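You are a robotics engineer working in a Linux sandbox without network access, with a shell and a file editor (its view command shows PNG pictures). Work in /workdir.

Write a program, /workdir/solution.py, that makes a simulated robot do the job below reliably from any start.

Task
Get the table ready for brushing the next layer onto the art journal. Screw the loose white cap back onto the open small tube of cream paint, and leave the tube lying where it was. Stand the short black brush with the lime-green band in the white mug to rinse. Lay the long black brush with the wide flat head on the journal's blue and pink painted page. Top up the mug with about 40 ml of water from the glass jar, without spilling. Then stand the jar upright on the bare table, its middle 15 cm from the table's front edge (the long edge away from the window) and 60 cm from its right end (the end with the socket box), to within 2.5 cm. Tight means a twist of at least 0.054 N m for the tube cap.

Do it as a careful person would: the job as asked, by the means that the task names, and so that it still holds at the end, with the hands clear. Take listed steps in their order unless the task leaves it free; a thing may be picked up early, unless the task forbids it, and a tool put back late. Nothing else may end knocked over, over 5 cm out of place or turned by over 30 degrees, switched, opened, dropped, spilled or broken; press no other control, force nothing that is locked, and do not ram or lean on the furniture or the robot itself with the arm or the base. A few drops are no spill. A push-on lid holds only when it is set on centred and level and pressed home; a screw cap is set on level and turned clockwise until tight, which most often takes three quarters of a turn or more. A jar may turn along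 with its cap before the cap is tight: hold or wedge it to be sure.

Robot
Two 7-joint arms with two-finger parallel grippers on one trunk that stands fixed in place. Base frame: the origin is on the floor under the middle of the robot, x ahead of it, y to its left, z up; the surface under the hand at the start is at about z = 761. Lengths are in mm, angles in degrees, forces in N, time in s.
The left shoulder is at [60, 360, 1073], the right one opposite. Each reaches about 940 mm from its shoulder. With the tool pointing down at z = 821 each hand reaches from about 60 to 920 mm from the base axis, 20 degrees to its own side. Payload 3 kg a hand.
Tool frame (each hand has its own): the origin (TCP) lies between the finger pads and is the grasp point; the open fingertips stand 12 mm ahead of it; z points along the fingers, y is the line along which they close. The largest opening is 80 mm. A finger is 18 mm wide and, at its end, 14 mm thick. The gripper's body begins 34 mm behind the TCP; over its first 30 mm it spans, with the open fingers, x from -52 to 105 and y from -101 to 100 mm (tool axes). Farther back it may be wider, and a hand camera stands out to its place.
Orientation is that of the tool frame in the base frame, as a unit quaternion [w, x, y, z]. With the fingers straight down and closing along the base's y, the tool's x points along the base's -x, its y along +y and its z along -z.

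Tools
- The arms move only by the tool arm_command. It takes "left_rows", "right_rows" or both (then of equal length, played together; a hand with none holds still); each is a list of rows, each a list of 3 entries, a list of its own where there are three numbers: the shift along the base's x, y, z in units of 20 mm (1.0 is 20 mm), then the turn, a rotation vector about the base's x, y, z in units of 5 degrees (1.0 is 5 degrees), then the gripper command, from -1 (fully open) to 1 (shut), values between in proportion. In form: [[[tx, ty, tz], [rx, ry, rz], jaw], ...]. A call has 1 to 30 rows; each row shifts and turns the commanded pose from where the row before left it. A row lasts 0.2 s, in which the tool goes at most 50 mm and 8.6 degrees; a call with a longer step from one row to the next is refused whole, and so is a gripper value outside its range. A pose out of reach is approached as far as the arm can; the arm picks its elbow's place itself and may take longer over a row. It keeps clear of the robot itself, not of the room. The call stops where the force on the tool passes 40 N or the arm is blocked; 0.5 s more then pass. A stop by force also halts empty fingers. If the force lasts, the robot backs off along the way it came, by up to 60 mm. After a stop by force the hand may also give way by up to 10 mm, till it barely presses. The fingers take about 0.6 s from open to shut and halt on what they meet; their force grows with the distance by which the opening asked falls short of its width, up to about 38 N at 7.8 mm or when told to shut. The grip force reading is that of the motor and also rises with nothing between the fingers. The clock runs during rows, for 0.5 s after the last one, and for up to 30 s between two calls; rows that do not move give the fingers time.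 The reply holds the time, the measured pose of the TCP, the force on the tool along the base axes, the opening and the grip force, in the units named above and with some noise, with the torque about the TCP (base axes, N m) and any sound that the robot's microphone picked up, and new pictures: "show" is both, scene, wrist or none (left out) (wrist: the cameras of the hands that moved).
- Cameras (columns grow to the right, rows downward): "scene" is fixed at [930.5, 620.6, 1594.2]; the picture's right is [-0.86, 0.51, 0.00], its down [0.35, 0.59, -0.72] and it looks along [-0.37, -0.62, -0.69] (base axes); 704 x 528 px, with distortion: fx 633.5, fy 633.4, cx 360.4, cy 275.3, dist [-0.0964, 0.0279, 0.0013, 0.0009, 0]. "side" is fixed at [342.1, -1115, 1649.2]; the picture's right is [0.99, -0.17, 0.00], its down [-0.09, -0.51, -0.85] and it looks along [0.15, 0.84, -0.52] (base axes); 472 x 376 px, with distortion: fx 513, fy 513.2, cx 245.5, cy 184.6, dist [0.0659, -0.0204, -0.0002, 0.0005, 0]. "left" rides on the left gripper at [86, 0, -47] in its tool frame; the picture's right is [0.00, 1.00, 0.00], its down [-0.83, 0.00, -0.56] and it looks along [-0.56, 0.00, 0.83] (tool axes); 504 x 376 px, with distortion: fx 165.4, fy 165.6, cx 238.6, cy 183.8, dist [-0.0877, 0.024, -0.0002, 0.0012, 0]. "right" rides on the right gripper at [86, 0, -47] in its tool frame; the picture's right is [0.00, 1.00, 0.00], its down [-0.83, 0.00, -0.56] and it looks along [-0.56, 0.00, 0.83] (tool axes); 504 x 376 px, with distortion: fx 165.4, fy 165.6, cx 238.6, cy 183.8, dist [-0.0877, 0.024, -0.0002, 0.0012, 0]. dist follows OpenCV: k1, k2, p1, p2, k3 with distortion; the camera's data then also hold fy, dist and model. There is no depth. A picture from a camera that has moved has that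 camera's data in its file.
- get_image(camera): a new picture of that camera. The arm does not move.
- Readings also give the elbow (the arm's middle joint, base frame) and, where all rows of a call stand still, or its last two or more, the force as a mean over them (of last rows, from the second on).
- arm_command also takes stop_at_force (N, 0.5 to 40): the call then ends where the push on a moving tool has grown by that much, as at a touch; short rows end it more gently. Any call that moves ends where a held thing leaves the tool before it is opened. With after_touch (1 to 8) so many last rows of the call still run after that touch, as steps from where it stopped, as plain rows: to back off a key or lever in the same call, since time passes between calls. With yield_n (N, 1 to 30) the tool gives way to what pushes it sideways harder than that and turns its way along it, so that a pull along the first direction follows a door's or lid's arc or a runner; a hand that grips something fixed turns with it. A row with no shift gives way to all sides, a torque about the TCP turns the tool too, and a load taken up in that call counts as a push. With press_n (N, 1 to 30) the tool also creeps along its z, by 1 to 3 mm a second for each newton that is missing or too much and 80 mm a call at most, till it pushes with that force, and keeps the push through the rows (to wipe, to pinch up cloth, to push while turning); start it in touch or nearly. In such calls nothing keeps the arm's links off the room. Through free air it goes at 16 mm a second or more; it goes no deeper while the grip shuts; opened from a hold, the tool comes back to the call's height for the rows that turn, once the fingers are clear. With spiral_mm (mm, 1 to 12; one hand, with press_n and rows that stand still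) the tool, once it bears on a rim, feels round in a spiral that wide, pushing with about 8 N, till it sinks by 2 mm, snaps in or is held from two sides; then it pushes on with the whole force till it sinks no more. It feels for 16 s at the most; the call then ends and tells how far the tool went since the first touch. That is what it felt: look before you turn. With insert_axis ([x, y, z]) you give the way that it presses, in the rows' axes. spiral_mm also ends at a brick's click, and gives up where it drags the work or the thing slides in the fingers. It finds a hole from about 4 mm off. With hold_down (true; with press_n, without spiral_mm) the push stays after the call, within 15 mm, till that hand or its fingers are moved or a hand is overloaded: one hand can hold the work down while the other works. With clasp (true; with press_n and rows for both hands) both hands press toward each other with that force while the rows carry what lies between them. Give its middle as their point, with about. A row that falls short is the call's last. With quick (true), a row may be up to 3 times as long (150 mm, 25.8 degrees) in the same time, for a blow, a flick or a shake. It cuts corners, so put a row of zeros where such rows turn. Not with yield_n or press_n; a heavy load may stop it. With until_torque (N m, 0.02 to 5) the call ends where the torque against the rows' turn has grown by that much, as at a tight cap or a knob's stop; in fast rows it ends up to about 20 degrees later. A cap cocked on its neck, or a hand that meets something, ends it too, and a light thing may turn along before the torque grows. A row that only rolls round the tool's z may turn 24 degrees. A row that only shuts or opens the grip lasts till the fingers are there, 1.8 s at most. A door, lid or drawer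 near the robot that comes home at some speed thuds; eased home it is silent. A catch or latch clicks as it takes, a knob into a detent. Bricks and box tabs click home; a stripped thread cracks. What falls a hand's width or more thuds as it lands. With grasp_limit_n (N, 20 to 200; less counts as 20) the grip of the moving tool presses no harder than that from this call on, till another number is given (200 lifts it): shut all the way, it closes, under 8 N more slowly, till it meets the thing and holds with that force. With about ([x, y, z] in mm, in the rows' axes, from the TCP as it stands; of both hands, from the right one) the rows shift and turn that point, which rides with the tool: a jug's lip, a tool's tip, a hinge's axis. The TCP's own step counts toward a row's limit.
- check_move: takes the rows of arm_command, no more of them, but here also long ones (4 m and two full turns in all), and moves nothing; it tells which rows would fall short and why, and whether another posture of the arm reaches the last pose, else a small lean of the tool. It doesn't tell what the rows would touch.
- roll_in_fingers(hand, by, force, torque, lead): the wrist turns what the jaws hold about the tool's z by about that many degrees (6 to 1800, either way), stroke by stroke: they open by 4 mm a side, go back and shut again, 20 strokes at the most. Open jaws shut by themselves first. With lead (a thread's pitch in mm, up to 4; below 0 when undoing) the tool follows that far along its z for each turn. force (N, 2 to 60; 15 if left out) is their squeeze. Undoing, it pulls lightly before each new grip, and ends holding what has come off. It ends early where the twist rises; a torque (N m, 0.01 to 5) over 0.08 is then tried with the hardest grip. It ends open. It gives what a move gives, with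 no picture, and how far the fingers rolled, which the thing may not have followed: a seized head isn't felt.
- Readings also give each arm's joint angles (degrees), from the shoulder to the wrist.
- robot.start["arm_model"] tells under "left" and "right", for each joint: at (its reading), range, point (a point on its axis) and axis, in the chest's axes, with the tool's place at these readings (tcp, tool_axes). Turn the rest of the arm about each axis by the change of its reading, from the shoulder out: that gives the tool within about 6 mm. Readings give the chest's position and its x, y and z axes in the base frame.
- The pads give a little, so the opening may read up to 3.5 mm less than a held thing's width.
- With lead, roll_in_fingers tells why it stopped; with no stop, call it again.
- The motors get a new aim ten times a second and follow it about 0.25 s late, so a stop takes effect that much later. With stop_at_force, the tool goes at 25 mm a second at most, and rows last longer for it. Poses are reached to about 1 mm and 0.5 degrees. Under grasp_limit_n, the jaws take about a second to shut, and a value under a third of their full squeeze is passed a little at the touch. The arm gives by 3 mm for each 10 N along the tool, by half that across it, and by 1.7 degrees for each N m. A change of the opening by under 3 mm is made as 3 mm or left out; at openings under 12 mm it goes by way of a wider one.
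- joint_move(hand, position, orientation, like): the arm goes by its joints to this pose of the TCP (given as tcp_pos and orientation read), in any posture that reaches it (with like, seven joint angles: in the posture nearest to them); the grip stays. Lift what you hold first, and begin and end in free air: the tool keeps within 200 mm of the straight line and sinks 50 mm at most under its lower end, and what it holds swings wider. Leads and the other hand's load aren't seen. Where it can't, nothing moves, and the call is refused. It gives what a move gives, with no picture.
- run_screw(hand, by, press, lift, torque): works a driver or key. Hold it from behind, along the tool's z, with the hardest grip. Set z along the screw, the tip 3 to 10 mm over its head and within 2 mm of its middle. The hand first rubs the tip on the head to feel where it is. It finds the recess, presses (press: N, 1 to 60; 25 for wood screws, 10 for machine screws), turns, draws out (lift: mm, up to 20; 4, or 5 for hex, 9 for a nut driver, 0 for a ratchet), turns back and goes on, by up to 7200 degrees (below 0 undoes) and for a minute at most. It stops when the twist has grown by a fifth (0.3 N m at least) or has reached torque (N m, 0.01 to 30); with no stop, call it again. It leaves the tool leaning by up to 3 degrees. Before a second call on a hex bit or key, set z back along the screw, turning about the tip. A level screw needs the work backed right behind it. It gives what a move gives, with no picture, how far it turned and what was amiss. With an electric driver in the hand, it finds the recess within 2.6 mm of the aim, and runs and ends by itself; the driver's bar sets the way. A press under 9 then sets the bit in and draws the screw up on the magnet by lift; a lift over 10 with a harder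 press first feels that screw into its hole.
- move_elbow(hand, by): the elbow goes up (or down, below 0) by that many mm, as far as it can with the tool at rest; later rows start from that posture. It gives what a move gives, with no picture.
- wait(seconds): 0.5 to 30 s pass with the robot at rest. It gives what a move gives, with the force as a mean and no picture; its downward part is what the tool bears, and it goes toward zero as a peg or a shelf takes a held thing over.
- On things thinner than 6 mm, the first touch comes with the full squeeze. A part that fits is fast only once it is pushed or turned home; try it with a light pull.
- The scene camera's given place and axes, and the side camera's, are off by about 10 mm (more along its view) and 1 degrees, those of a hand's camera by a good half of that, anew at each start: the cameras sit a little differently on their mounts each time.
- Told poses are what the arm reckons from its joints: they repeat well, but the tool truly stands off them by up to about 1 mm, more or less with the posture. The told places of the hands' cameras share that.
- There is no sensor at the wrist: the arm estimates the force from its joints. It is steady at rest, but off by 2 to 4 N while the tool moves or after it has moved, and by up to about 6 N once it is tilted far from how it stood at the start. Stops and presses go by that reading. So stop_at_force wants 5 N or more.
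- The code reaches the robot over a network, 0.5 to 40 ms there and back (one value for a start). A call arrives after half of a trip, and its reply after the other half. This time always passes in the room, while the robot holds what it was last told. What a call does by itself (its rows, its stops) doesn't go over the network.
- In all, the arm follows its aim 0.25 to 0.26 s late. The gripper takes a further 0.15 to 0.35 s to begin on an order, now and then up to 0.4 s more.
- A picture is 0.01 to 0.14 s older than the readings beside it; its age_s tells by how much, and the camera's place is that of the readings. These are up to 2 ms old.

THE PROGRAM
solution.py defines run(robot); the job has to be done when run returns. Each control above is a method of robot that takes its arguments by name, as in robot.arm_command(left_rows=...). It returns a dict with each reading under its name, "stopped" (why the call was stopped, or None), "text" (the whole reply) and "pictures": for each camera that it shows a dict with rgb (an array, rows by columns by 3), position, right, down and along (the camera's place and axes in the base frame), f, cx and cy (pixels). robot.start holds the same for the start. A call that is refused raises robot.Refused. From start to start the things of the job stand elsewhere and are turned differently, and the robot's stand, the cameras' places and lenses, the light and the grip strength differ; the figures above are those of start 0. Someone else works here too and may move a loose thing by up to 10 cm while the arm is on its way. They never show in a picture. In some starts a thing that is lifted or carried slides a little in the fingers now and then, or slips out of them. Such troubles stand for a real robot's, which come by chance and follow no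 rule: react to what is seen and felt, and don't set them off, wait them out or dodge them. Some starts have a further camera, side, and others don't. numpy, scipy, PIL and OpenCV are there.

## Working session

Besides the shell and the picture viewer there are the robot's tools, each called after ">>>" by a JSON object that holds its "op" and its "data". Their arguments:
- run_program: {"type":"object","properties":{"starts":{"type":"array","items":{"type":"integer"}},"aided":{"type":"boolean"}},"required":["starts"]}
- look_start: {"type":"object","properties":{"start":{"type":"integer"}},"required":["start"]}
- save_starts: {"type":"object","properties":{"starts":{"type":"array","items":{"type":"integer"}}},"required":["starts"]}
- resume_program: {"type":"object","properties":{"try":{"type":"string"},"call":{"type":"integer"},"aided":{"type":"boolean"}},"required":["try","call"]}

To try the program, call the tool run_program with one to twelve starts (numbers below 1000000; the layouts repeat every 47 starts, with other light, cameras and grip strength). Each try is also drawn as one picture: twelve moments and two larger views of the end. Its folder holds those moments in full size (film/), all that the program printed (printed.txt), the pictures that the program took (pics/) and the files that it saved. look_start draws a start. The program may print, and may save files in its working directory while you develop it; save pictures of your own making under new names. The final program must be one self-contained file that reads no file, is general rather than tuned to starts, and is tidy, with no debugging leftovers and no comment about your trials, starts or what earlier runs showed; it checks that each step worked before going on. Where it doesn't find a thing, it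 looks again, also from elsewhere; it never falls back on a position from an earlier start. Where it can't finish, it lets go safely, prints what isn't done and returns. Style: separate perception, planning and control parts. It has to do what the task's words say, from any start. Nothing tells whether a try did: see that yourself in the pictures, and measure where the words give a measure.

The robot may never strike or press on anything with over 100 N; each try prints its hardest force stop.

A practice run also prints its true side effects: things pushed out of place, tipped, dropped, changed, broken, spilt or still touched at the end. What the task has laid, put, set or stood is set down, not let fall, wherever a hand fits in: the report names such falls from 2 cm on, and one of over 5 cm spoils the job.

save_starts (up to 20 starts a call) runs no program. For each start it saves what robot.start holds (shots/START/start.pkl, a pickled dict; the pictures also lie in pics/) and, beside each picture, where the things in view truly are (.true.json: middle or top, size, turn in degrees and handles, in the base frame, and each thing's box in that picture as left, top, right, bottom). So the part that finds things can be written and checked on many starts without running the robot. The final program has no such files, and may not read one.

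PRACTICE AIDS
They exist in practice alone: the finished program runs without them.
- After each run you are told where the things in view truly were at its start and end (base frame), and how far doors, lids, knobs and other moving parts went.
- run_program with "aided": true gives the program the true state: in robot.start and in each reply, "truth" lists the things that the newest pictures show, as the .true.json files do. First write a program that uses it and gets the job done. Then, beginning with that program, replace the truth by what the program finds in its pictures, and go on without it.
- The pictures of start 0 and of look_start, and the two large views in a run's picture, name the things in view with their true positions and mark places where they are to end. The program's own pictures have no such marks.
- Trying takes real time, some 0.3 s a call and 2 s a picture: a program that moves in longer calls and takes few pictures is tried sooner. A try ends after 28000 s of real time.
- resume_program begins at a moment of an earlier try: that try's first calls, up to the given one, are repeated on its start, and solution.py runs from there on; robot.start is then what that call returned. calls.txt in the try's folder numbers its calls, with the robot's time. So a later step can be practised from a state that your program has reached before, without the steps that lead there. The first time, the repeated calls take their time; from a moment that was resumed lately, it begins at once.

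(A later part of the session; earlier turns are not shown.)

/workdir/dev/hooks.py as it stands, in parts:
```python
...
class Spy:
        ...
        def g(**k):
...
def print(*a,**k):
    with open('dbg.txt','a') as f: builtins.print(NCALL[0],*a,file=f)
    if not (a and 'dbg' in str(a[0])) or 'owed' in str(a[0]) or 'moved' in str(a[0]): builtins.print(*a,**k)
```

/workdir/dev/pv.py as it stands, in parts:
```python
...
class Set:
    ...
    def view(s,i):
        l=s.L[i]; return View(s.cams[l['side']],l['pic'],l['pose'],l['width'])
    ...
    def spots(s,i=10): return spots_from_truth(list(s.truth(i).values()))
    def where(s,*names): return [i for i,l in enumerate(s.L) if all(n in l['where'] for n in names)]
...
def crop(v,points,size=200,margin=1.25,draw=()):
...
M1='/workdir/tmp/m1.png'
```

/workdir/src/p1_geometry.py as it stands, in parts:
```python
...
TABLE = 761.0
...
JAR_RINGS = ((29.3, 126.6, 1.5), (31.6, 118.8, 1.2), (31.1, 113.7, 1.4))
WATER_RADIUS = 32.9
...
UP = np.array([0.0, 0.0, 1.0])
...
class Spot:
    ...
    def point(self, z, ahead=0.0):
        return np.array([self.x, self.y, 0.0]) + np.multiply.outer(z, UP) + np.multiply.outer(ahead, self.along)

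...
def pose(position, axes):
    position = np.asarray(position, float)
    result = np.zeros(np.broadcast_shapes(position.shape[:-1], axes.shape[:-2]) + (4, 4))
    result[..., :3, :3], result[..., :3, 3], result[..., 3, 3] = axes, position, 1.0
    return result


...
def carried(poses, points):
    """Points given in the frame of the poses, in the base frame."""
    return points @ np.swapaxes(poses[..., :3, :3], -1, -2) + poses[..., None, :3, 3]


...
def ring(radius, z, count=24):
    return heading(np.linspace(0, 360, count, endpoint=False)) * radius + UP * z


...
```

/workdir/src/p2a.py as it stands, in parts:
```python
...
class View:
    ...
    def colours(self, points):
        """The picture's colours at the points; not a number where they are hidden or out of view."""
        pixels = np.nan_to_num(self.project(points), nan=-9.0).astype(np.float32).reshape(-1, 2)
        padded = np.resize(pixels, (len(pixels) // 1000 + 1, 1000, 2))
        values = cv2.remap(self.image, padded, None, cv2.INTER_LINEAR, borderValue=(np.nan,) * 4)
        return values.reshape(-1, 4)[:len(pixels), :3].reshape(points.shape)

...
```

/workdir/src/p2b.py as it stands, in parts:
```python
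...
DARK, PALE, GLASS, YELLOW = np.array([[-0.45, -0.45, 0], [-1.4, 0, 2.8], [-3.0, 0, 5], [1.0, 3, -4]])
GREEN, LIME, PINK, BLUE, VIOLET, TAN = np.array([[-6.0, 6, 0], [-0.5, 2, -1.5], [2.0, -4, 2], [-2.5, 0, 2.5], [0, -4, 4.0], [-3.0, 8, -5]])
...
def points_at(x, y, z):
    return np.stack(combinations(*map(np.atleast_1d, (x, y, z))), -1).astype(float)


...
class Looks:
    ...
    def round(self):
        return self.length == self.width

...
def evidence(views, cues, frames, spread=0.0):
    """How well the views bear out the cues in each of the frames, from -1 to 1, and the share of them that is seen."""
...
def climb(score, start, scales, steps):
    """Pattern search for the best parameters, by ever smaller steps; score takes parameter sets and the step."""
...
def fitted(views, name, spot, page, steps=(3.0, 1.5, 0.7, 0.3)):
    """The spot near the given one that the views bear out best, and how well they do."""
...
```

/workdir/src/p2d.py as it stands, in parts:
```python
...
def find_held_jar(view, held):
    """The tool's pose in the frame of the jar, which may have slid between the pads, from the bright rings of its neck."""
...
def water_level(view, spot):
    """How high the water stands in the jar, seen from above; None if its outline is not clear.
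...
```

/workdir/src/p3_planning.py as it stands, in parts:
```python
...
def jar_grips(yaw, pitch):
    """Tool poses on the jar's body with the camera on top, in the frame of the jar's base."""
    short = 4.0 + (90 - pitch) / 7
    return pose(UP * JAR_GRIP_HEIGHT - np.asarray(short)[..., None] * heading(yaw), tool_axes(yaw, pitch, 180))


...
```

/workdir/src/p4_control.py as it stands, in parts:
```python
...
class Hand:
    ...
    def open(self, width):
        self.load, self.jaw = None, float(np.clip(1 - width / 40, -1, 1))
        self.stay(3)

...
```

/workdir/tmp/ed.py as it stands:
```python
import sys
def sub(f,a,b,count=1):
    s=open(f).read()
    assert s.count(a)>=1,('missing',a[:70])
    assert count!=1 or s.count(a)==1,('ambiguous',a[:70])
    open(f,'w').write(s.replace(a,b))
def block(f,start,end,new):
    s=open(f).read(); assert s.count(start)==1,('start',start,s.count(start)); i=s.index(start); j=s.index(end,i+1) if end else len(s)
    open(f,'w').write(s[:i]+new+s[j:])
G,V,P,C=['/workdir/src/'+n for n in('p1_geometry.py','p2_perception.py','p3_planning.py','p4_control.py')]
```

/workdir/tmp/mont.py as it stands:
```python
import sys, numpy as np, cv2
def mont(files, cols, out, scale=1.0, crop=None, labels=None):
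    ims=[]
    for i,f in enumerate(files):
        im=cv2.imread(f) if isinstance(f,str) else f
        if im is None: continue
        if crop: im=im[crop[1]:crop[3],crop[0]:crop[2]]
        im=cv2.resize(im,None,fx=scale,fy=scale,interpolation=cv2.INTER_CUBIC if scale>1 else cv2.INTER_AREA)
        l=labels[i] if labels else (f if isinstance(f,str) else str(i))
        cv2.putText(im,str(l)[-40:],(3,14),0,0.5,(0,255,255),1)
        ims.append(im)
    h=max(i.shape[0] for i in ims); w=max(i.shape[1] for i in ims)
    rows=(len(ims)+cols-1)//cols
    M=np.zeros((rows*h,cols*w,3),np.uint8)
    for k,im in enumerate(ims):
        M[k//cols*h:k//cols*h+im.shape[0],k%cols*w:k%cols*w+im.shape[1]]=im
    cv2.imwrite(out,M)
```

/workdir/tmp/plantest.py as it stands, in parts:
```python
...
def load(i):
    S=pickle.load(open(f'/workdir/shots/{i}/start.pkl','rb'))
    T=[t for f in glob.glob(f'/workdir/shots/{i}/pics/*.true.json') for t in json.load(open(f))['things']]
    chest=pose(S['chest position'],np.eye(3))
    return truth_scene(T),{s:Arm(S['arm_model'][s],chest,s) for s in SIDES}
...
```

View /workdir/tmp/m1.png

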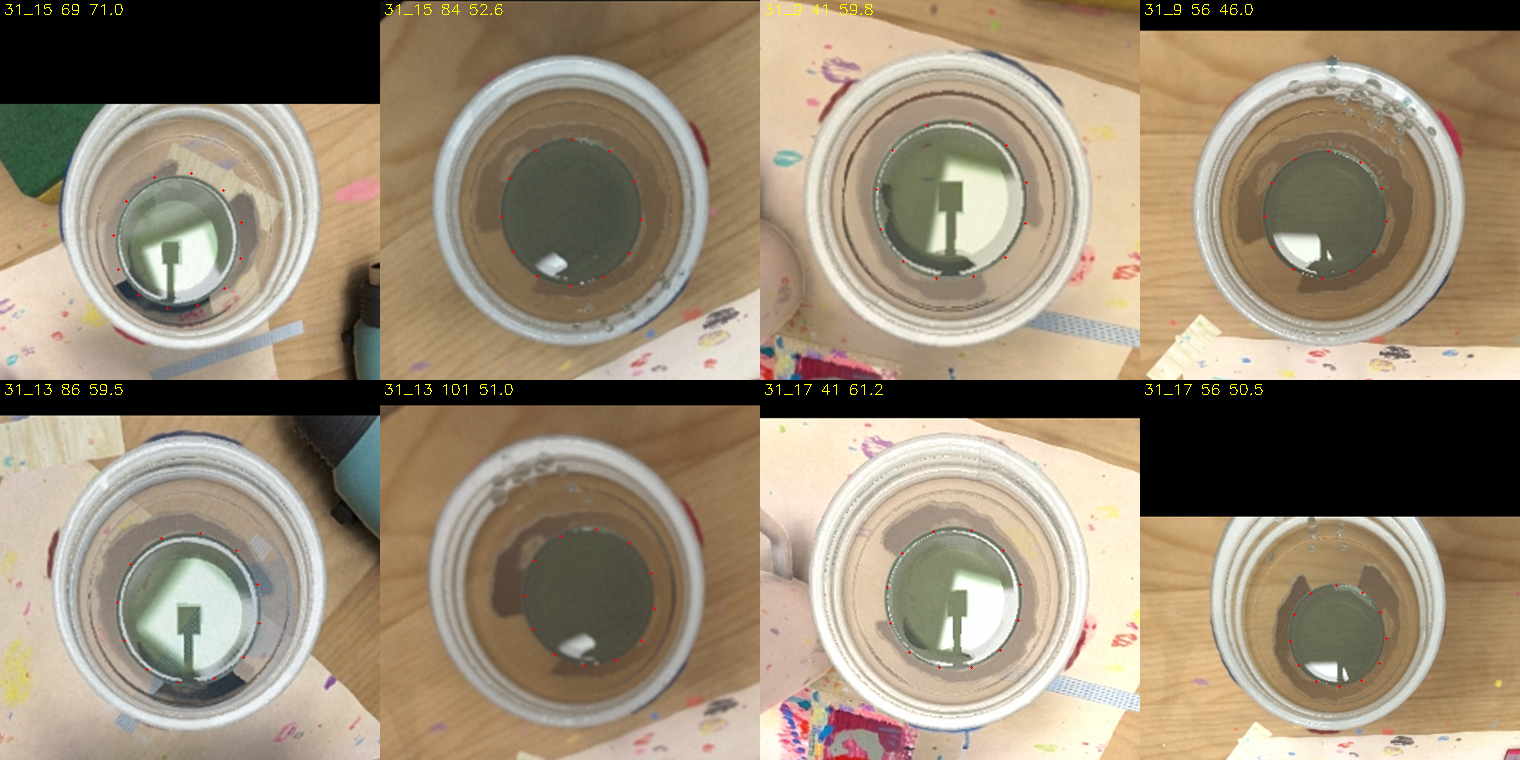

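```bash
cd /workdir; cat > tmp/t40.py <<'EOF'
import sys; sys.path.insert(0,'/workdir/dev')
from pv import *
warnings.simplefilter('ignore')
def detail(view,spot):
    def rings(shifts, spread):
        return evidence([view], glass_ring_cues, pose(spot.point(TABLE) + shifts, np.eye(3)), spread)[0]
    b=climb(rings, np.zeros(3), [1, 1, 1], (1.0, 0.5, 0.25, 0.12))
    return b, rings(b[None],0)[0], evidence([view], glass_ring_cues, pose(spot.point(TABLE) + b[None], np.eye(3)), 0)[1][0]
ims=[];lab=[]
for r in sys.argv[1:]:
    S=Set(r)
    idx=[i for i in S.where('water_in_jar') if 'close_in' not in S.L[i]['where']]
    for k,i in enumerate(idx):
      v=S.view(i); sp=S.spots(i)['jar']; j=fitted([v],'jar',sp,None)[0]
      b,s,seen=detail(v,j); z=water_level(v,j); print(r,i,S.L[i]['side'],b,round(s,2),round(seen,2),round(z,1),round(z+b[2],1),'cam',S.cams[S.L[i]['side']].mount, 'pitch',np.degrees(np.arccos(-v.tool[2,2])).round())
      if k%3==2:
        B=j.point(TABLE)+b
        ims+=[crop(v,B+ring(37,128),500,1.05,[(B+ring(32.9,z,16),(0,0,255))]+[(B+ring(R,h,24),(255,0,0)) for R,h,_ in JAR_RINGS])]; lab+=[f'{r} {i} {z:.1f}']
mont(ims,3,M1,1,None,lab)
EOF
python tmp/t40.py 31_15 31_9 31_13
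```

```text
31_15 67 right [-0.13 -0.87  1.26] 0.55 0.93 70.1 71.4 cam [-4.54  2.67  7.44 -0.45 -0.53 -0.01] pitch 15.0
31_15 68 right [-0.12  0.25  0.38] 0.53 0.92 70.0 70.4 cam [-4.54  2.67  7.44 -0.45 -0.53 -0.01] pitch 15.0
31_15 69 right [0.   0.25 0.25] 0.52 0.85 71.0 71.2 cam [-4.54  2.67  7.44 -0.45 -0.53 -0.01] pitch 15.0
31_15 82 left [ 0.12  0.   -0.88] 0.75 1.0 53.8 52.9 cam [ 0.74  1.86 -6.89 -0.19  0.38  0.63] pitch 15.0
31_15 83 left [ 0.12 -0.37 -0.37] 0.73 1.0 53.4 53.0 cam [ 0.74  1.86 -6.89 -0.19  0.38  0.63] pitch 15.0
31_15 84 left [-0.12  0.25  0.49] 0.72 1.0 52.6 53.1 cam [ 0.74  1.86 -6.89 -0.19  0.38  0.63] pitch 15.0
31_9 39 right [-0.12 -0.13  0.26] 0.62 1.0 61.1 61.4 cam [ 2.35 -1.69 -8.85  0.22  0.38  0.09] pitch 15.0
31_9 40 right [ 0.25 -0.12  0.5 ] 0.57 1.0 60.7 61.2 cam [ 2.35 -1.69 -8.85  0.22  0.38  0.09] pitch 15.0
31_9 41 right [0.12 0.75 1.13] 0.55 1.0 59.8 60.9 cam [ 2.35 -1.69 -8.85  0.22  0.38  0.09] pitch 15.0
31_9 54 left [-0.13  0.12  0.01] 0.72 1.0 46.7 46.7 cam [-0.84 -2.72  0.62 -0.14 -0.71  0.34] pitch 15.0
31_9 55 left [ 0.    0.   -0.13] 0.7 1.0 46.0 45.9 cam [-0.84 -2.72  0.62 -0.14 -0.71  0.34] pitch 15.0
31_9 56 left [0.   0.   0.25] 0.63 1.0 46.0 46.2 cam [-0.84 -2.72  0.62 -0.14 -0.71  0.34] pitch 15.0
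31_13 84 right [0.   0.25 0.75] 0.59 1.0 60.0 60.8 cam [-0.31  7.14 -5.91  0.03 -0.34 -0.21] pitch 15.0
31_13 85 right [-0.13  0.12  0.88] 0.57 1.0 60.2 61.1 cam [-0.31  7.14 -5.91  0.03 -0.34 -0.21] pitch 15.0
31_13 86 right [0.   0.5  1.25] 0.57 1.0 59.5 60.8 cam [-0.31  7.14 -5.91  0.03 -0.34 -0.21] pitch 15.0
31_13 99 left [0.13 0.62 1.13] 0.73 1.0 50.1 51.2 cam [ 8.88  0.59 -2.03 -0.11  0.26 -0.56] pitch 15.0
31_13 100 left [-0.5  -0.38  1.13] 0.68 1.0 49.9 51.0 cam [ 8.88  0.59 -2.03 -0.11  0.26 -0.56] pitch 15.0
31_13 101 left [-0.12  0.12 -0.13] 0.66 1.0 51.0 50.9 cam [ 8.88  0.59 -2.03 -0.11  0.26 -0.56] pitch 15.0
```

View /workdir/tmp/m1.png

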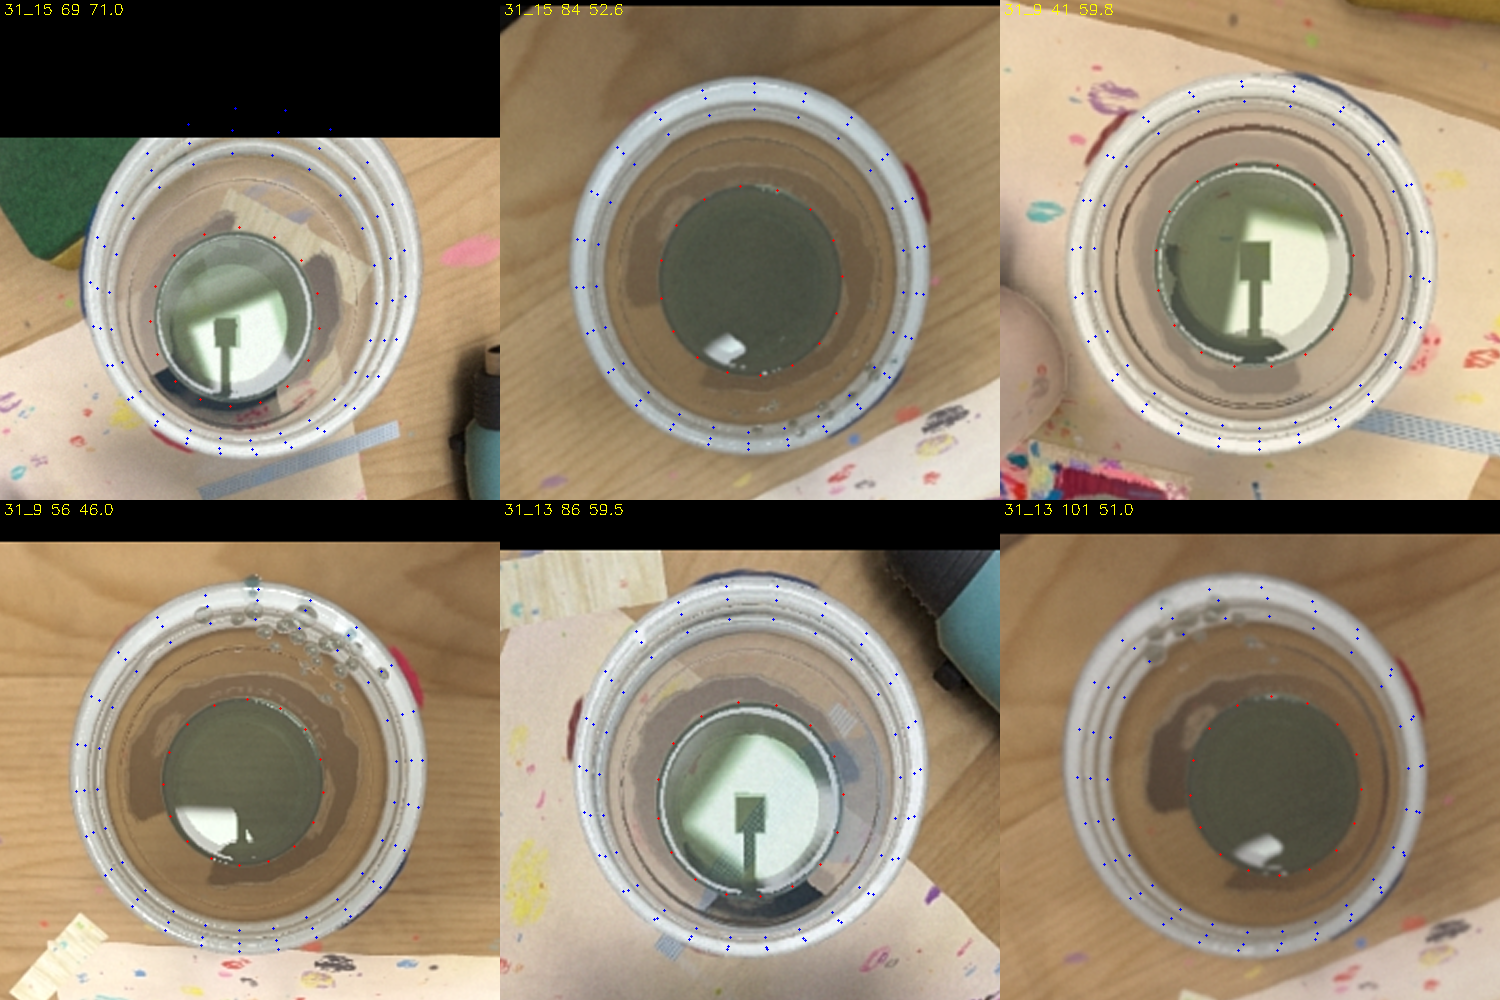

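```bash
cd /workdir; cat > tmp/t41.py <<'EOF'
import sys; sys.path.insert(0,'/workdir/dev')
from pv import *
warnings.simplefilter('ignore')
S=Set('31_15'); i=69; view=S.view(i); j=fitted([view],'jar',S.spots(i)['jar'],None)[0]; base=j.point(TABLE)
def outline(shifts, tone, pixels):
    outward = ring(1, 0, 90)
    edge = base + shifts[:, None] + outward * WATER_RADIUS
    gap = outward * pixels * np.linalg.norm(edge - view.centre, axis=-1, keepdims=True) / view.matrix[0, 0]
    return np.nan_to_num(np.tanh((view.colours(edge - gap) - view.colours(edge + gap)) @ tone)).mean(1)
for z in range(56,76):
    s=points_at(np.arange(-2,2.1,.5),np.arange(-2,2.1,.5),z); g=outline(s,GREEN,1.5); d=outline(s,5*DARK,.6); print(z,g.max().round(2),s[g.argmax()][:2],d.max().round(2),s[d.argmax()][:2])
ims=[];lab=[]
ims.append(crop(view,base+ring(37,70),500,1.2,[(base+ring(32.9,z,16),c) for z,c in((63.5,(0,0,255)),(70,(255,0,0)))]))
for i in S.where('check_mug')[:1]+S.where('put_jar_at_goal')[:1]:
    v=S.view(i); p=min([76,83,90],key=lambda p:abs(p-np.degrees(np.arccos(-v.tool[2,2])))); h=find_held_jar(v,jar_grips(0.,float(p))); J=v.tool@np.linalg.inv(h)
    ims.append(crop(v,carried(J,np.vstack([ring(37,30),ring(37,128)])),500,1.0,[(carried(J,ring(32.9,z,48)),c) for z,c in((53,(0,255,255)),(63.5,(0,0,255)),(70,(255,0,0)))]))
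mont(ims,3,M1,1,None,['','',''])
EOF
python tmp/t41.py
```

```text
56 0.12 [2. 2.] 0.33 [ 1.5 -0.5]
57 0.12 [2. 2.] 0.02 [-0.5 -2. ]
58 0.14 [ 2. -2.] 0.11 [2.  1.5]
59 0.19 [ 2. -2.] 0.22 [2.  1.5]
60 0.23 [ 2. -2.] 0.21 [2.  1.5]
61 0.26 [ 2. -2.] 0.16 [ 2. -2.]
62 0.26 [ 2.  -1.5] 0.11 [ 1. -2.]
63 0.28 [ 1.5 -1. ] 0.08 [-2.  2.]
64 0.31 [ 1.5 -0.5] 0.22 [ 1.  -0.5]
65 0.35 [ 1.  -0.5] 0.27 [1. 0.]
66 0.34 [ 1.  -0.5] 0.18 [0.5 0. ]
67 0.33 [0.5 0. ] 0.16 [0.  0.5]
68 0.36 [-0.5  0.5] 0.26 [-0.5  0.5]
69 0.38 [-1.   0.5] 0.26 [-0.5  0. ]
70 0.38 [-1.  1.] 0.31 [-1.  0.]
71 0.37 [-1.  1.] 0.31 [-1.5  0. ]
72 0.37 [-1.5  1.5] 0.31 [-1.5  0. ]
73 0.36 [-1.5  2. ] 0.29 [-2.   0.5]
74 0.35 [-2.  2.] 0.24 [-2. -1.]
75 0.33 [-2.  2.] 0.22 [-2.  -1.5]
```

View /workdir/tmp/m1.png

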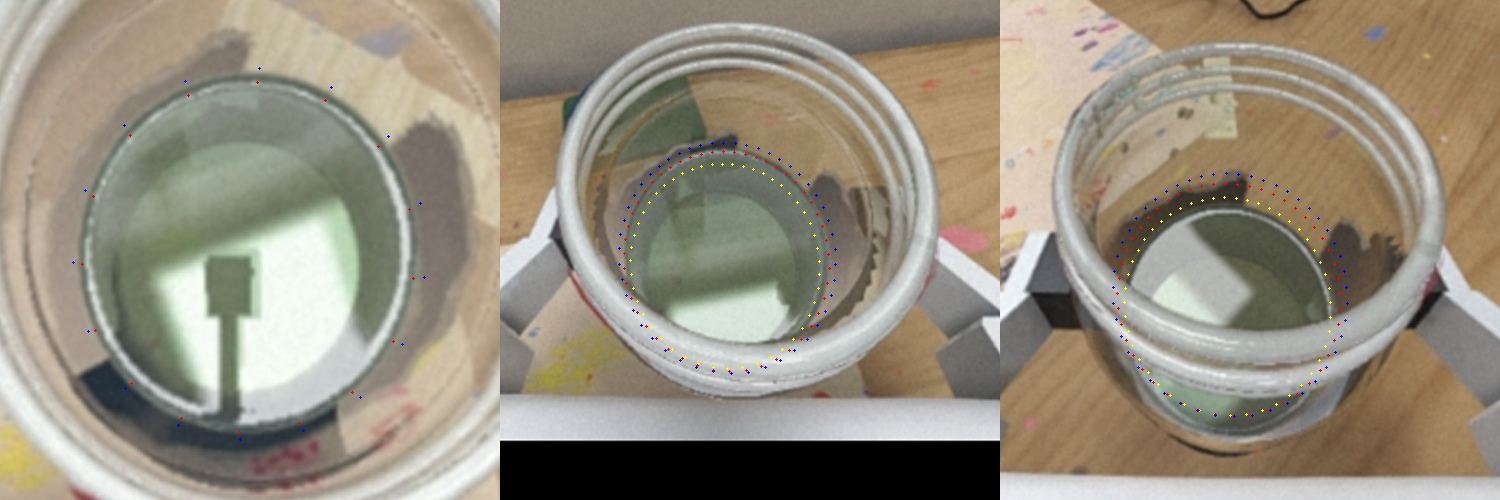

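```bash
cd /workdir; cat > tmp/t42.py <<'EOF'
import sys; sys.path.insert(0,'/workdir/dev')
from pv import *
warnings.simplefilter('ignore')
F='/workdir/tmp/water.pkl'
D=pickle.load(open(F,'rb')) if os.path.exists(F) else {}
for d in sorted(glob.glob('/workdir/runs/0[23]*_start*')):
    n,s=os.path.basename(d).split('_start'); r=f'{int(n)}_{s}'
    if int(n)<28 or r in D: continue
    S=Set(r); D[r]=[]
    idx=[i for i in S.where('water_in_jar') if 'close_in' not in S.L[i]['where']]
    for i in idx[2::3]:
        v=S.view(i); j=fitted([v],'jar',S.spots(i)['jar'],None)[0]
        D[r].append((i,v,j))
    pickle.dump(D,open(F,'wb'))
EOF
time python tmp/t42.py; cat > tmp/t43.py <<'EOF'
import sys; sys.path.insert(0,'/workdir/dev')
from pv import *
warnings.simplefilter('ignore')
D=pickle.load(open('/workdir/tmp/water.pkl','rb'))
def level(view,spot,th=.3,k=4,gp=1.2):
    def rings(shifts, spread):
        return evidence([view], glass_ring_cues, pose(spot.point(TABLE) + shifts, np.eye(3)), spread)[0]
    base = spot.point(TABLE) + climb(rings, np.zeros(3), [1, 1, 1], (1.0, 0.5, 0.25, 0.12))
    out=ring(1,0,90)
    def sides(s,gap): return [view.colours(base+s[:,None]+out*(WATER_RADIUS+g)) for g in(-gap,gap)]
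    def green(s):
        a,b=sides(s,gp); return np.nan_to_num(np.tanh(k*(a@GREEN+th))-np.tanh(k*(b@GREEN+th))).mean(1)/2
    def dark(s,_=None):
        a,b=sides(s,.45); return np.nan_to_num(np.tanh(5*(a-b)@DARK)).clip(0).mean(1)
    zs=np.arange(25,88.1,1); s=points_at([-1,0,1],[-1,0,1],zs); g=green(s); rough=s[g.argmax()]
    s=rough+points_at(np.arange(-1,1.1,.5),np.arange(-1,1.1,.5),np.arange(-4,4.1,.5))
    b=climb(dark,s[dark(s).argmax()],[.5,.5,1],(.4,.2,.1))
    return rough[2],g.max(),b[2],dark(b[None])[0],green(b[None])[0]
for r,L in D.items():
    o=''
    for i,v,j in L:
        z=water_level(v,j); a=level(v,j); o+=' | %5.1f  new %3d %.2f %5.1f %.2f %.2f'%(z or 0,*a)
    print('%-7s'%r,o)
EOF
python tmp/t43.py
```

```text
28_0     |  57.2  new  60 0.80  57.3 0.69 0.71 |  57.1  new  55 0.77  57.2 0.63 0.72 |  47.0  new  45 0.76  47.0 0.59 0.72
28_11    |  64.8  new  71 0.39  72.8 0.27 0.25 |  54.2  new  53 0.82  54.4 0.48 0.78
28_49    |  59.4  new  62 0.86  59.4 0.84 0.79 |  48.4  new  48 0.88  48.2 0.63 0.87
28_50    |  56.3  new  58 0.81  56.2 0.61 0.76 |  45.4  new  44 0.78  45.4 0.54 0.70
28_53    |  59.3  new  62 0.79  59.3 0.77 0.68 |  59.1  new  59 0.58  59.1 0.65 0.54 |  48.0  new  48 0.87  48.7 0.56 0.82
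28_55    |  54.5  new  57 0.75  54.5 0.61 0.64 |  46.5  new  46 0.84  46.6 0.56 0.80
29_0     |  57.3  new  60 0.80  57.1 0.69 0.69 |  56.6  new  55 0.76  56.6 0.64 0.70 |  45.9  new  44 0.77  46.0 0.58 0.69
29_100   |  60.9  new  64 0.75  60.9 0.65 0.60 |  48.8  new  49 0.81  49.2 0.54 0.74
29_102   |  69.7  new  72 0.85  69.7 0.80 0.75 |  59.0  new  58 0.79  59.2 0.40 0.71
29_58    |  60.8  new  65 0.57  60.8 0.83 0.40 |  47.3  new  47 0.81  47.4 0.33 0.55
29_96    |  60.1  new  63 0.84  60.1 0.79 0.69 |  48.2  new  48 0.88  48.2 0.54 0.89
29_97    |  69.4  new  72 0.72  69.5 0.43 0.67 |  57.3  new  57 0.85  57.4 0.54 0.85
30_0     |  57.3  new  60 0.80  57.3 0.68 0.70 |  45.8  new  44 0.77  45.8 0.59 0.74
30_1     |  66.4  new  71 0.43  66.4 0.72 0.28 |  55.6  new  55 0.85  55.9 0.46 0.83
30_2     |  68.2  new  71 0.79  68.2 0.79 0.70 |  56.0  new  56 0.85  55.9 0.61 0.85
30_3     |  70.7  new  74 0.76  70.8 0.75 0.65 |  58.2  new  57 0.78  58.4 0.47 0.77
30_4     |  75.8  new  77 0.80  75.8 0.63 0.77 |  62.8  new  60 0.67  62.9 0.51 0.58
30_5    
30_6     |  64.0  new  66 0.75  63.9 0.57 0.68 |  52.1  new  52 0.83  52.3 0.50 0.78
30_8     |  69.6  new  72 0.81  69.6 0.73 0.70 |  56.9  new  56 0.82  57.1 0.62 0.84
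31_10    |  64.3  new  66 0.82  64.3 0.48 0.75 |  53.6  new  53 0.84  53.7 0.45 0.82
31_11   
31_12    |  73.9  new  77 0.54  74.0 0.77 0.43 |  61.5  new  62 0.85  61.7 0.51 0.82
31_13    |  59.5  new  62 0.49  59.7 0.64 0.41 |  51.0  new  50 0.76  51.3 0.39 0.67
31_14    |  66.7  new  69 0.82  66.7 0.44 0.74 |  53.2  new  52 0.76  53.5 0.66 0.73
31_15    |  71.0  new  67 0.54  64.8 0.47 0.50 |  52.6  new  51 0.79  52.6 0.55 0.77
31_16    |  59.5  new  62 0.79  59.5 0.78 0.73 |  45.7  new  44 0.75  45.8 0.41 0.71
31_17    |  61.2  new  63 0.80  61.2 0.77 0.73 |  50.5  new  51 0.78  50.8 0.49 0.84
31_5     |  75.4  new  78 0.83  75.5 0.85 0.75 |  63.7  new  64 0.81  63.9 0.66 0.85
31_9     |  59.8  new  63 0.70  59.8 0.67 0.58 |  46.0  new  46 0.85  46.3 0.53 0.87
real	2m1.547s
user	1m55.191s
sys	0m6.751s
```

```bash
cd /workdir; cat > tmp/t44.py <<'EOF'
import sys; sys.path.insert(0,'/workdir/dev')
from pv import *
warnings.simplefilter('ignore')
D=pickle.load(open('/workdir/tmp/water.pkl','rb'))
out=ring(1,0,72); zs=np.arange(35,88.1,.5); XY=points_at(np.arange(-1.5,1.6,.5),np.arange(-1.5,1.6,.5),0)
res={}
for r,L in D.items():
    for i,view,spot in L:
        rings=lambda shifts, spread: evidence([view], glass_ring_cues, pose(spot.point(TABLE) + shifts, np.eye(3)), spread)[0]
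        base = spot.point(TABLE) + climb(rings, np.zeros(3), [1, 1, 1], (1.0, 0.5, 0.25, 0.12))
        s=(XY[None]+zs[:,None,None]*UP)[:,:,None]
        c={g:view.colours(base+s+out*(WATER_RADIUS+g)) for g in(-1.2,-.45,.45,1.5)}
        m=lambda x:np.nan_to_num(x).mean(-1)
        dk=np.tanh(5*(c[-.45]-c[.45])@DARK); a,b=c[-1.2]@GREEN,c[1.5]@GREEN
        res[r,i]=dict(d=m(dk),dc=m(dk.clip(0)),rel=m(np.tanh(a-b)),ab=m(np.tanh(4*(a+.3))-np.tanh(4*(b+.3)))/2,inn=m(np.tanh(4*(c[-.45]@GREEN+.3))),
             rr=m(np.tanh(5*(c[-.45]-c[.45])@np.array([-1.6,.6,0])).clip(0)))
        z=water_level(view,spot); res[r,i]['z']=64.8 if (r,i)==('31_15',69) else z
pickle.dump(res,open('/workdir/tmp/wres.pkl','wb'))
EOF
python tmp/t44.py; cat > tmp/t45.py <<'EOF'
import pickle,numpy as np
res=pickle.load(open('/workdir/tmp/wres.pkl','rb')); zs=np.arange(35,88.1,.5)
for w in [dict(dc=1),dict(dc=1,rel=1),dict(dc=1,ab=1),dict(dc=1,ab=.5,rel=.5),dict(dc=1,rel=1,inn=.3),dict(dc=1,rel=.5,ab=.5,inn=.2),dict(d=1,rel=1),dict(rr=1,rel=1),dict(dc=1,rel=2),dict(dc=1,rel=1,ab=1)]:
    M=[]
    for k,R in res.items():
        s=sum(R[n]*x for n,x in w.items()).max(1); near=abs(zs-R['z'])<=1.01; far=abs(zs-R['z'])>3.5
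        M.append((round(s[near].max()-s[far].max(),2),k[0],k[1],zs[far][s[far].argmax()]-round(R['z']),round(s[near].max(),2)))
    M.sort(); print(w,[tuple(float(y) if not isinstance(y,str) else y for y in x) for x in M[:3]],np.median([x[0] for x in M]),min(x[4] for x in M))
EOF
python tmp/t45.py
```

```text
{'dc': 1} [(-0.19, '28_11', 16.0, -12.0, 0.41), (-0.17, '30_1', 41.0, -8.5, 0.7), (-0.11, '31_13', 86.0, -14.0, 0.63)] 0.16 0.33
{'dc': 1, 'rel': 1} [(0.04, '31_15', 69.0, 4.5, 0.81), (0.09, '29_58', 31.0, 4.0, 0.96), (0.12, '28_11', 16.0, -12.0, 0.8)] 0.37 0.8
{'dc': 1, 'ab': 1} [(0.13, '31_15', 69.0, 3.5, 1.0), (0.14, '28_11', 16.0, -12.0, 0.75), (0.17, '31_16', 77.0, -4.0, 1.13)] 0.39 0.75
{'dc': 1, 'ab': 0.5, 'rel': 0.5} [(0.1, '31_15', 69.0, 4.5, 0.9), (0.13, '28_11', 16.0, -12.0, 0.77), (0.16, '30_1', 41.0, -8.5, 1.09)] 0.41 0.77
{'dc': 1, 'rel': 1, 'inn': 0.3} [(0.11, '28_11', 16.0, -12.0, 1.09), (0.13, '30_1', 41.0, -9.0, 1.41), (0.14, '31_16', 77.0, -4.0, 1.01)] 0.39 1.0
{'dc': 1, 'rel': 0.5, 'ab': 0.5, 'inn': 0.2} [(0.13, '28_11', 16.0, -12.0, 0.96), (0.13, '31_16', 77.0, -4.0, 1.07), (0.16, '30_1', 41.0, -8.5, 1.29)] 0.42 0.96
{'d': 1, 'rel': 1} [(-0.04, '31_15', 69.0, 4.5, 0.69), (0.12, '28_11', 16.0, -12.0, 0.79), (0.12, '29_58', 31.0, 4.0, 0.94)] 0.42 0.69
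{'rr': 1, 'rel': 1} [(0.08, '31_15', 69.0, 4.5, 0.94), (0.09, '29_58', 31.0, 4.0, 1.18), (0.2, '31_13', 101.0, 4.0, 1.23)] 0.44 0.94
{'dc': 1, 'rel': 2} [(-0.05, '31_15', 69.0, 4.5, 1.15), (0.09, '29_58', 31.0, 4.0, 1.61), (0.24, '31_13', 101.0, 4.0, 1.66)] 0.5 1.15
{'dc': 1, 'rel': 1, 'ab': 1} [(0.08, '31_15', 69.0, 3.5, 1.35), (0.23, '28_11', 16.0, 4.5, 1.14), (0.27, '29_58', 31.0, 4.0, 1.74)] 0.53 1.14
```

```bash
cd /workdir; cat > /tmp/e.py <<'EOF'
import sys; sys.path.insert(0,'/workdir/tmp')
from ed import *
block('/workdir/src/p2d.py','def water_level(view, spot):','class Sight:','''def water_level(view, spot):
    """How high the water stands in the jar, seen from above; None if its outline is not clear.

    The jar's rings tell how far off it is. The water is a green disc with a dark edge.
    """
    def rings(shifts, spread):
        return evidence([view], glass_ring_cues, pose(spot.point(TABLE) + shifts, np.eye(3)), spread)[0]

    def outline(shifts, _=None):
        inner, edge, beside, outer = (view.colours(base + shifts[:, None] + ring(WATER_RADIUS + offset, 0, 72))
                                      for offset in (-1.2, -0.45, 0.45, 1.5))
        green_within, green_without = (np.tanh(4 * colours @ GREEN + 1.2) for colours in (inner, outer))
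        return np.nan_to_num(np.tanh(5 * (edge - beside) @ DARK).clip(0) + (green_within - green_without) / 2).mean(1)

    base = spot.point(TABLE) + climb(rings, np.zeros(3), [1, 1, 1], (1.0, 0.5, 0.25, 0.12))
    across = np.arange(-1.5, 1.6, 0.5)
    shifts = points_at(across, across, np.arange(25, 88.1, 1))
    best = climb(outline, shifts[outline(shifts).argmax()], [0.5, 0.5, 1], (0.4, 0.2, 0.1))
    return float(best[2]) if outline(best[None])[0] > 0.5 else None


''')
EOF
python /tmp/e.py; cat > tmp/t46.py <<'EOF'
import sys; sys.path.insert(0,'/workdir/dev')
from pv import *
warnings.simplefilter('ignore')
D=pickle.load(open('/workdir/tmp/water.pkl','rb'))
Z={r:[water_level(v,j) for i,v,j in L] for r,L in D.items()}; pickle.dump(Z,open('/workdir/tmp/Z.pkl','wb'))
print({r:np.round(z,1).tolist() for r,z in Z.items()})
EOF
python tmp/t46.py; grep -n "^def jar_grips" -A62 src/p3_planning.py
```

```text
{'28_0': [57.7, 56.6, 46.4], '28_11': [65.0, 53.8], '28_49': [59.6, 48.1], '28_50': [56.3, 45.0], '28_53': [59.5, 58.9, 48.3], '28_55': [54.8, 46.3], '29_0': [57.7, 56.2, 45.3], '29_100': [61.3, 48.9], '29_102': [70.0, 58.6], '29_58': [61.1, 47.6], '29_96': [60.4, 48.0], '29_97': [69.8, 57.2], '30_0': [57.6, 45.4], '30_1': [66.5, 55.7], '30_2': [68.4, 55.7], '30_3': [71.0, 57.9], '30_4': [75.9, 61.9], '30_5': [], '30_6': [64.1, 52.0], '30_8': [69.9, 56.8], '31_10': [64.5, 53.1], '31_11': [], '31_12': [74.3, 61.5], '31_13': [60.0, 50.4], '31_14': [67.0, 53.1], '31_15': [65.1, 52.3], '31_16': [59.7, 44.8], '31_17': [61.4, 50.6], '31_5': [75.7, 64.0], '31_9': [60.3, 46.3]}
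571:def jar_grips(yaw, pitch):
572-    """Tool poses on the jar's body with the camera on top, in the frame of the jar's base."""
573-    short = 4.0 + (90 - pitch) / 7
574-    return pose(UP * JAR_GRIP_HEIGHT - np.asarray(short)[..., None] * heading(yaw), tool_axes(yaw, pitch, 180))
575-
576-
577-def tipped_jar(scene, direction, tilt, in_jar, aside, back=14.0, least=20.0):
578-    """Tool poses that hold the jar's lip over the mug, as low as hand and jar can go.
579-
580-    The jar's x axis points the way that it tips; in_jar is the tool's pose in the jar's frame.
581-    """
582-    lean = turn([0, 1, 0], tilt)
583-    offset = np.stack(np.broadcast_arrays(-back, aside, 0.0), -1)
584-    tipped = pose(offset - lean @ JAR_LIP, lean)
585-    height = least
586-    for points in (carried(tipped, JAR_SHELL), carried(tipped @ in_jar, POURING_HAND)):
587-        over_mug = np.linalg.norm(points[..., :2], axis=-1) < MUG_RADIUS + 6
588-        height = np.maximum(height, 7 - np.where(over_mug, points[..., 2], np.inf).min(-1))
589-    return pose(scene.things["mug"].point(TABLE + MUG_HEIGHT + height), turn(UP, direction)) @ tipped @ in_jar
590-
591-
592-def pouring_options(arm, scene):
593-    """Ways to take the jar from the side and tip it over the mug by rolling the hand."""
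594-    jar, mug = (scene.things[name].point(TABLE) for name in ("jar", "mug"))
595-    pitch, way, slant, oblique, aside = combinations(
596-        [76.0, 83, 90], [-1.0, 1], [0.0, -15, 15, -30, 30, -45, 45, -60, 60, -75, 75], [0.0, 15, 30], [0.0, 12])
597-    direction = yaw_of(mug - arm.shoulder) + slant + way * (90 - oblique)
598-    in_jar, sideways = jar_grips(-way * (90 - oblique), pitch), way * aside
599-    tipped = {"leaning": tipped_jar(scene, direction, 0 * pitch + LEANING_TILT, in_jar, sideways, **LEANING)}
600-    for name, tilt in POURING_TILTS.items():
601-        tipped[name] = tipped_jar(scene, direction, 0 * pitch + tilt, in_jar, sideways)
602-    fall = carried(tipped["flowing"] @ np.linalg.inv(in_jar), JAR_LIP[None])[:, 0, 2] - TABLE - MUG_HEIGHT
603-    cost = np.abs(slant) / 90 + oblique / 60 + aside / 20 + (fall - 20) / 15
604-    index, swerve, lift = combinations(np.arange(len(cost)), [0.0, -20, 20, -40, 40, -60, 60, -85, 85], JAR_LIFTS)
605-    grips = shifted(jar_grips(yaw_of(jar - arm.shoulder) + swerve, pitch[index]), jar)
606-    forward, lifts = heading(yaw_of(grips[:, :3, 2])), lift[:, None] * UP
607-    near = shifted(grips, UP * 15 - 52 * forward)
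608-    beside = pose(mug - 120 * heading(direction), turn(UP, direction)) @ in_jar
609-    poses = {"entry": overhead(arm, near, TABLE + TRAVEL_HEIGHT), "above": shifted(near, UP * 95 - 10 * forward),
610-             "near": near, "final": grips, "lifted": shifted(grips, lifts), "beside": shifted(beside[index], lifts)}
611-    return Options(arm, poses | entries(tipped, index), cost[index] + np.abs(swerve) / 60 + lift / 100, 80, "peak",
612-                   carried(np.linalg.inv(in_jar), JAR_SHELL)[index], ("lifted", "beside", *tipped),
613-                   entries({"direction": direction, "aside": sideways, "held": in_jar}, index),
614-                   twists=(0.0, 180.0), drifts=(-10.0, 10.0))
615-
616-
617-def with_jar_setting(arms, scene, routes, last):
618-    return with_sequel(routes, lambda route: posture_kind(route, last),
619-                       lambda route: plan_jar_setting(arms[route.side], scene, route.poses[last], route.postures[last],
620-                                                      route.notes["held"], scene.jar_goal))
621-
622-
623-def pouring_routes(arms, scene, relief, **search):
624-    return [route for arm in arms.values() for route in feasible_routes(pouring_options(arm, scene), relief, **search)]
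625-
626-
627-def plan_pouring(arms, scene):
628-    return with_jar_setting(arms, scene, pouring_routes(arms, scene, Relief(scene, ["jar"]), batches=8, size=120), "beside")
629-
630-
631-def plan_look_into_jar(arms, scene):
632-    """Brings a hand's camera straight over the jar's mouth."""
633-    eye, routes = scene.things["jar"].point(TABLE + JAR_HEIGHT + PEERING_HEIGHT), []
```

```bash
cd /workdir && wc -l src/*.py && cat build.sh && grep -n "^def \|^class " src/p3_planning.py src/p4_control.py
```

```text
   189 src/p1_geometry.py
   159 src/p2a.py
   264 src/p2b.py
    96 src/p2c.py
   138 src/p2d.py
   741 src/p3_planning.py
   581 src/p4_control.py
  2168 total
#!/bin/bash
cd /workdir
PARTS="src/p1_geometry.py src/p2a.py src/p2b.py src/p2c.py src/p2d.py src/p3_planning.py src/p4_control.py"
case $1 in
 dev) cat $PARTS dev/hooks.py $2 > solution.py;;
 final) cat $PARTS > solution.py;;
esac
python -m py_compile solution.py && wc -l solution.py
src/p3_planning.py:19:def box_points(low, high, spacing):
src/p3_planning.py:34:def finger_points(opening):
src/p3_planning.py:44:class Arm:
src/p3_planning.py:110:class Relief:
src/p3_planning.py:184:class Options:
src/p3_planning.py:238:class Route:
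src/p3_planning.py:248:def entries(table, index):
src/p3_planning.py:252:def feasible_routes(options, relief, posture=None, batches=4, size=60):
src/p3_planning.py:287:def eased_steps(path, shift, spin):
src/p3_planning.py:298:def parking_pose(arm):
src/p3_planning.py:303:def overhead(arm, poses, height):
src/p3_planning.py:314:def descent(arm, final, approach):
src/p3_planning.py:320:def cheapest(route_lists):
src/p3_planning.py:324:def with_sequel(routes, kind_of, sequel):
src/p3_planning.py:339:def posture_kind(route, stage):
src/p3_planning.py:343:def waiting_pose(scene):
src/p3_planning.py:348:def neck_viewpoints(neck):
src/p3_planning.py:354:def plan_cap_grip(arm, scene):
src/p3_planning.py:364:def tube_grip(scene, tube):
src/p3_planning.py:368:def tube_transfer(level, other, round_about):
src/p3_planning.py:379:def tube_options(arm, poses, cost, held):
src/p3_planning.py:386:def plan_tube_grip(arm, scene):
src/p3_planning.py:398:def plan_tube_return(arm, scene, start, posture, held, home):
src/p3_planning.py:407:def plan_tube_shift(arms, scene, home):
src/p3_planning.py:420:def brush_grip(scene, name, shape):
src/p3_planning.py:443:def brush_opening(skew):
src/p3_planning.py:447:def brush_grip_options(arm, scene, name, from_tip, cost_of, skew):
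src/p3_planning.py:457:def rod_points(ends):
src/p3_planning.py:461:def brush_hull(name, held):
src/p3_planning.py:466:def plan_laying(arm, scene, name, held, middles, yaws, cost):
src/p3_planning.py:482:def plan_laying_aside(arm, scene, name, held):
src/p3_planning.py:491:def plan_laying_on_page(arm, scene, held):
src/p3_planning.py:499:def plan_head_touch(arms, scene):
src/p3_planning.py:512:def leaning_brush(scene, azimuth, lean):
src/p3_planning.py:519:def standing_options(arm, scene, held, azimuth_costs):
src/p3_planning.py:539:def plan_standing(arm, scene, held, azimuth_costs, relief=None):
src/p3_planning.py:544:def plan_brush_grip(arms, scene, name, from_tip, cost_of, sequel, skews=(0.0,)):
src/p3_planning.py:553:def plan_short_brush_grip(arms, scene, azimuth_costs):
src/p3_planning.py:560:def plan_any_brush_grip(arms, scene, name):
src/p3_planning.py:566:def plan_long_brush_grip(arms, scene):
src/p3_planning.py:571:def jar_grips(yaw, pitch):
src/p3_planning.py:577:def tipped_jar(scene, direction, tilt, in_jar, aside, back=14.0, least=20.0):
src/p3_planning.py:592:def pouring_options(arm, scene):
src/p3_planning.py:617:def with_jar_setting(arms, scene, routes, last):
src/p3_planning.py:623:def pouring_routes(arms, scene, relief, **search):
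src/p3_planning.py:627:def plan_pouring(arms, scene):
src/p3_planning.py:631:def plan_look_into_jar(arms, scene):
src/p3_planning.py:643:def fetching_routes(arms, scene, relief):
src/p3_planning.py:655:def plan_jar_fetching(arms, scene):
src/p3_planning.py:659:def leaning_costs(scene, routes, count):
src/p3_planning.py:673:def rate_leaning_sides(arms, scene, count=12):
src/p3_planning.py:683:def backed_off(grips):
src/p3_planning.py:687:def plan_jar_setting(arm, scene, start, posture, in_jar, goal):
src/p3_planning.py:704:def jar_volume(tilt, surface):
src/p3_planning.py:712:def brimful(tilt):
src/p3_planning.py:717:def brim_tilt(volume):
src/p3_planning.py:721:def poured(volume, tilts):
src/p3_planning.py:730:def tilt_shortfall(volume, tilts, amount):
src/p3_planning.py:736:def pouring_tilts(volume, amount):
src/p4_control.py:19:class Mishap(Exception):
src/p4_control.py:23:class Refusal(Mishap):
src/p4_control.py:28:class Load:
src/p4_control.py:36:class Hand:
src/p4_control.py:171:class Job:
src/p4_control.py:573:def run(robot):
```

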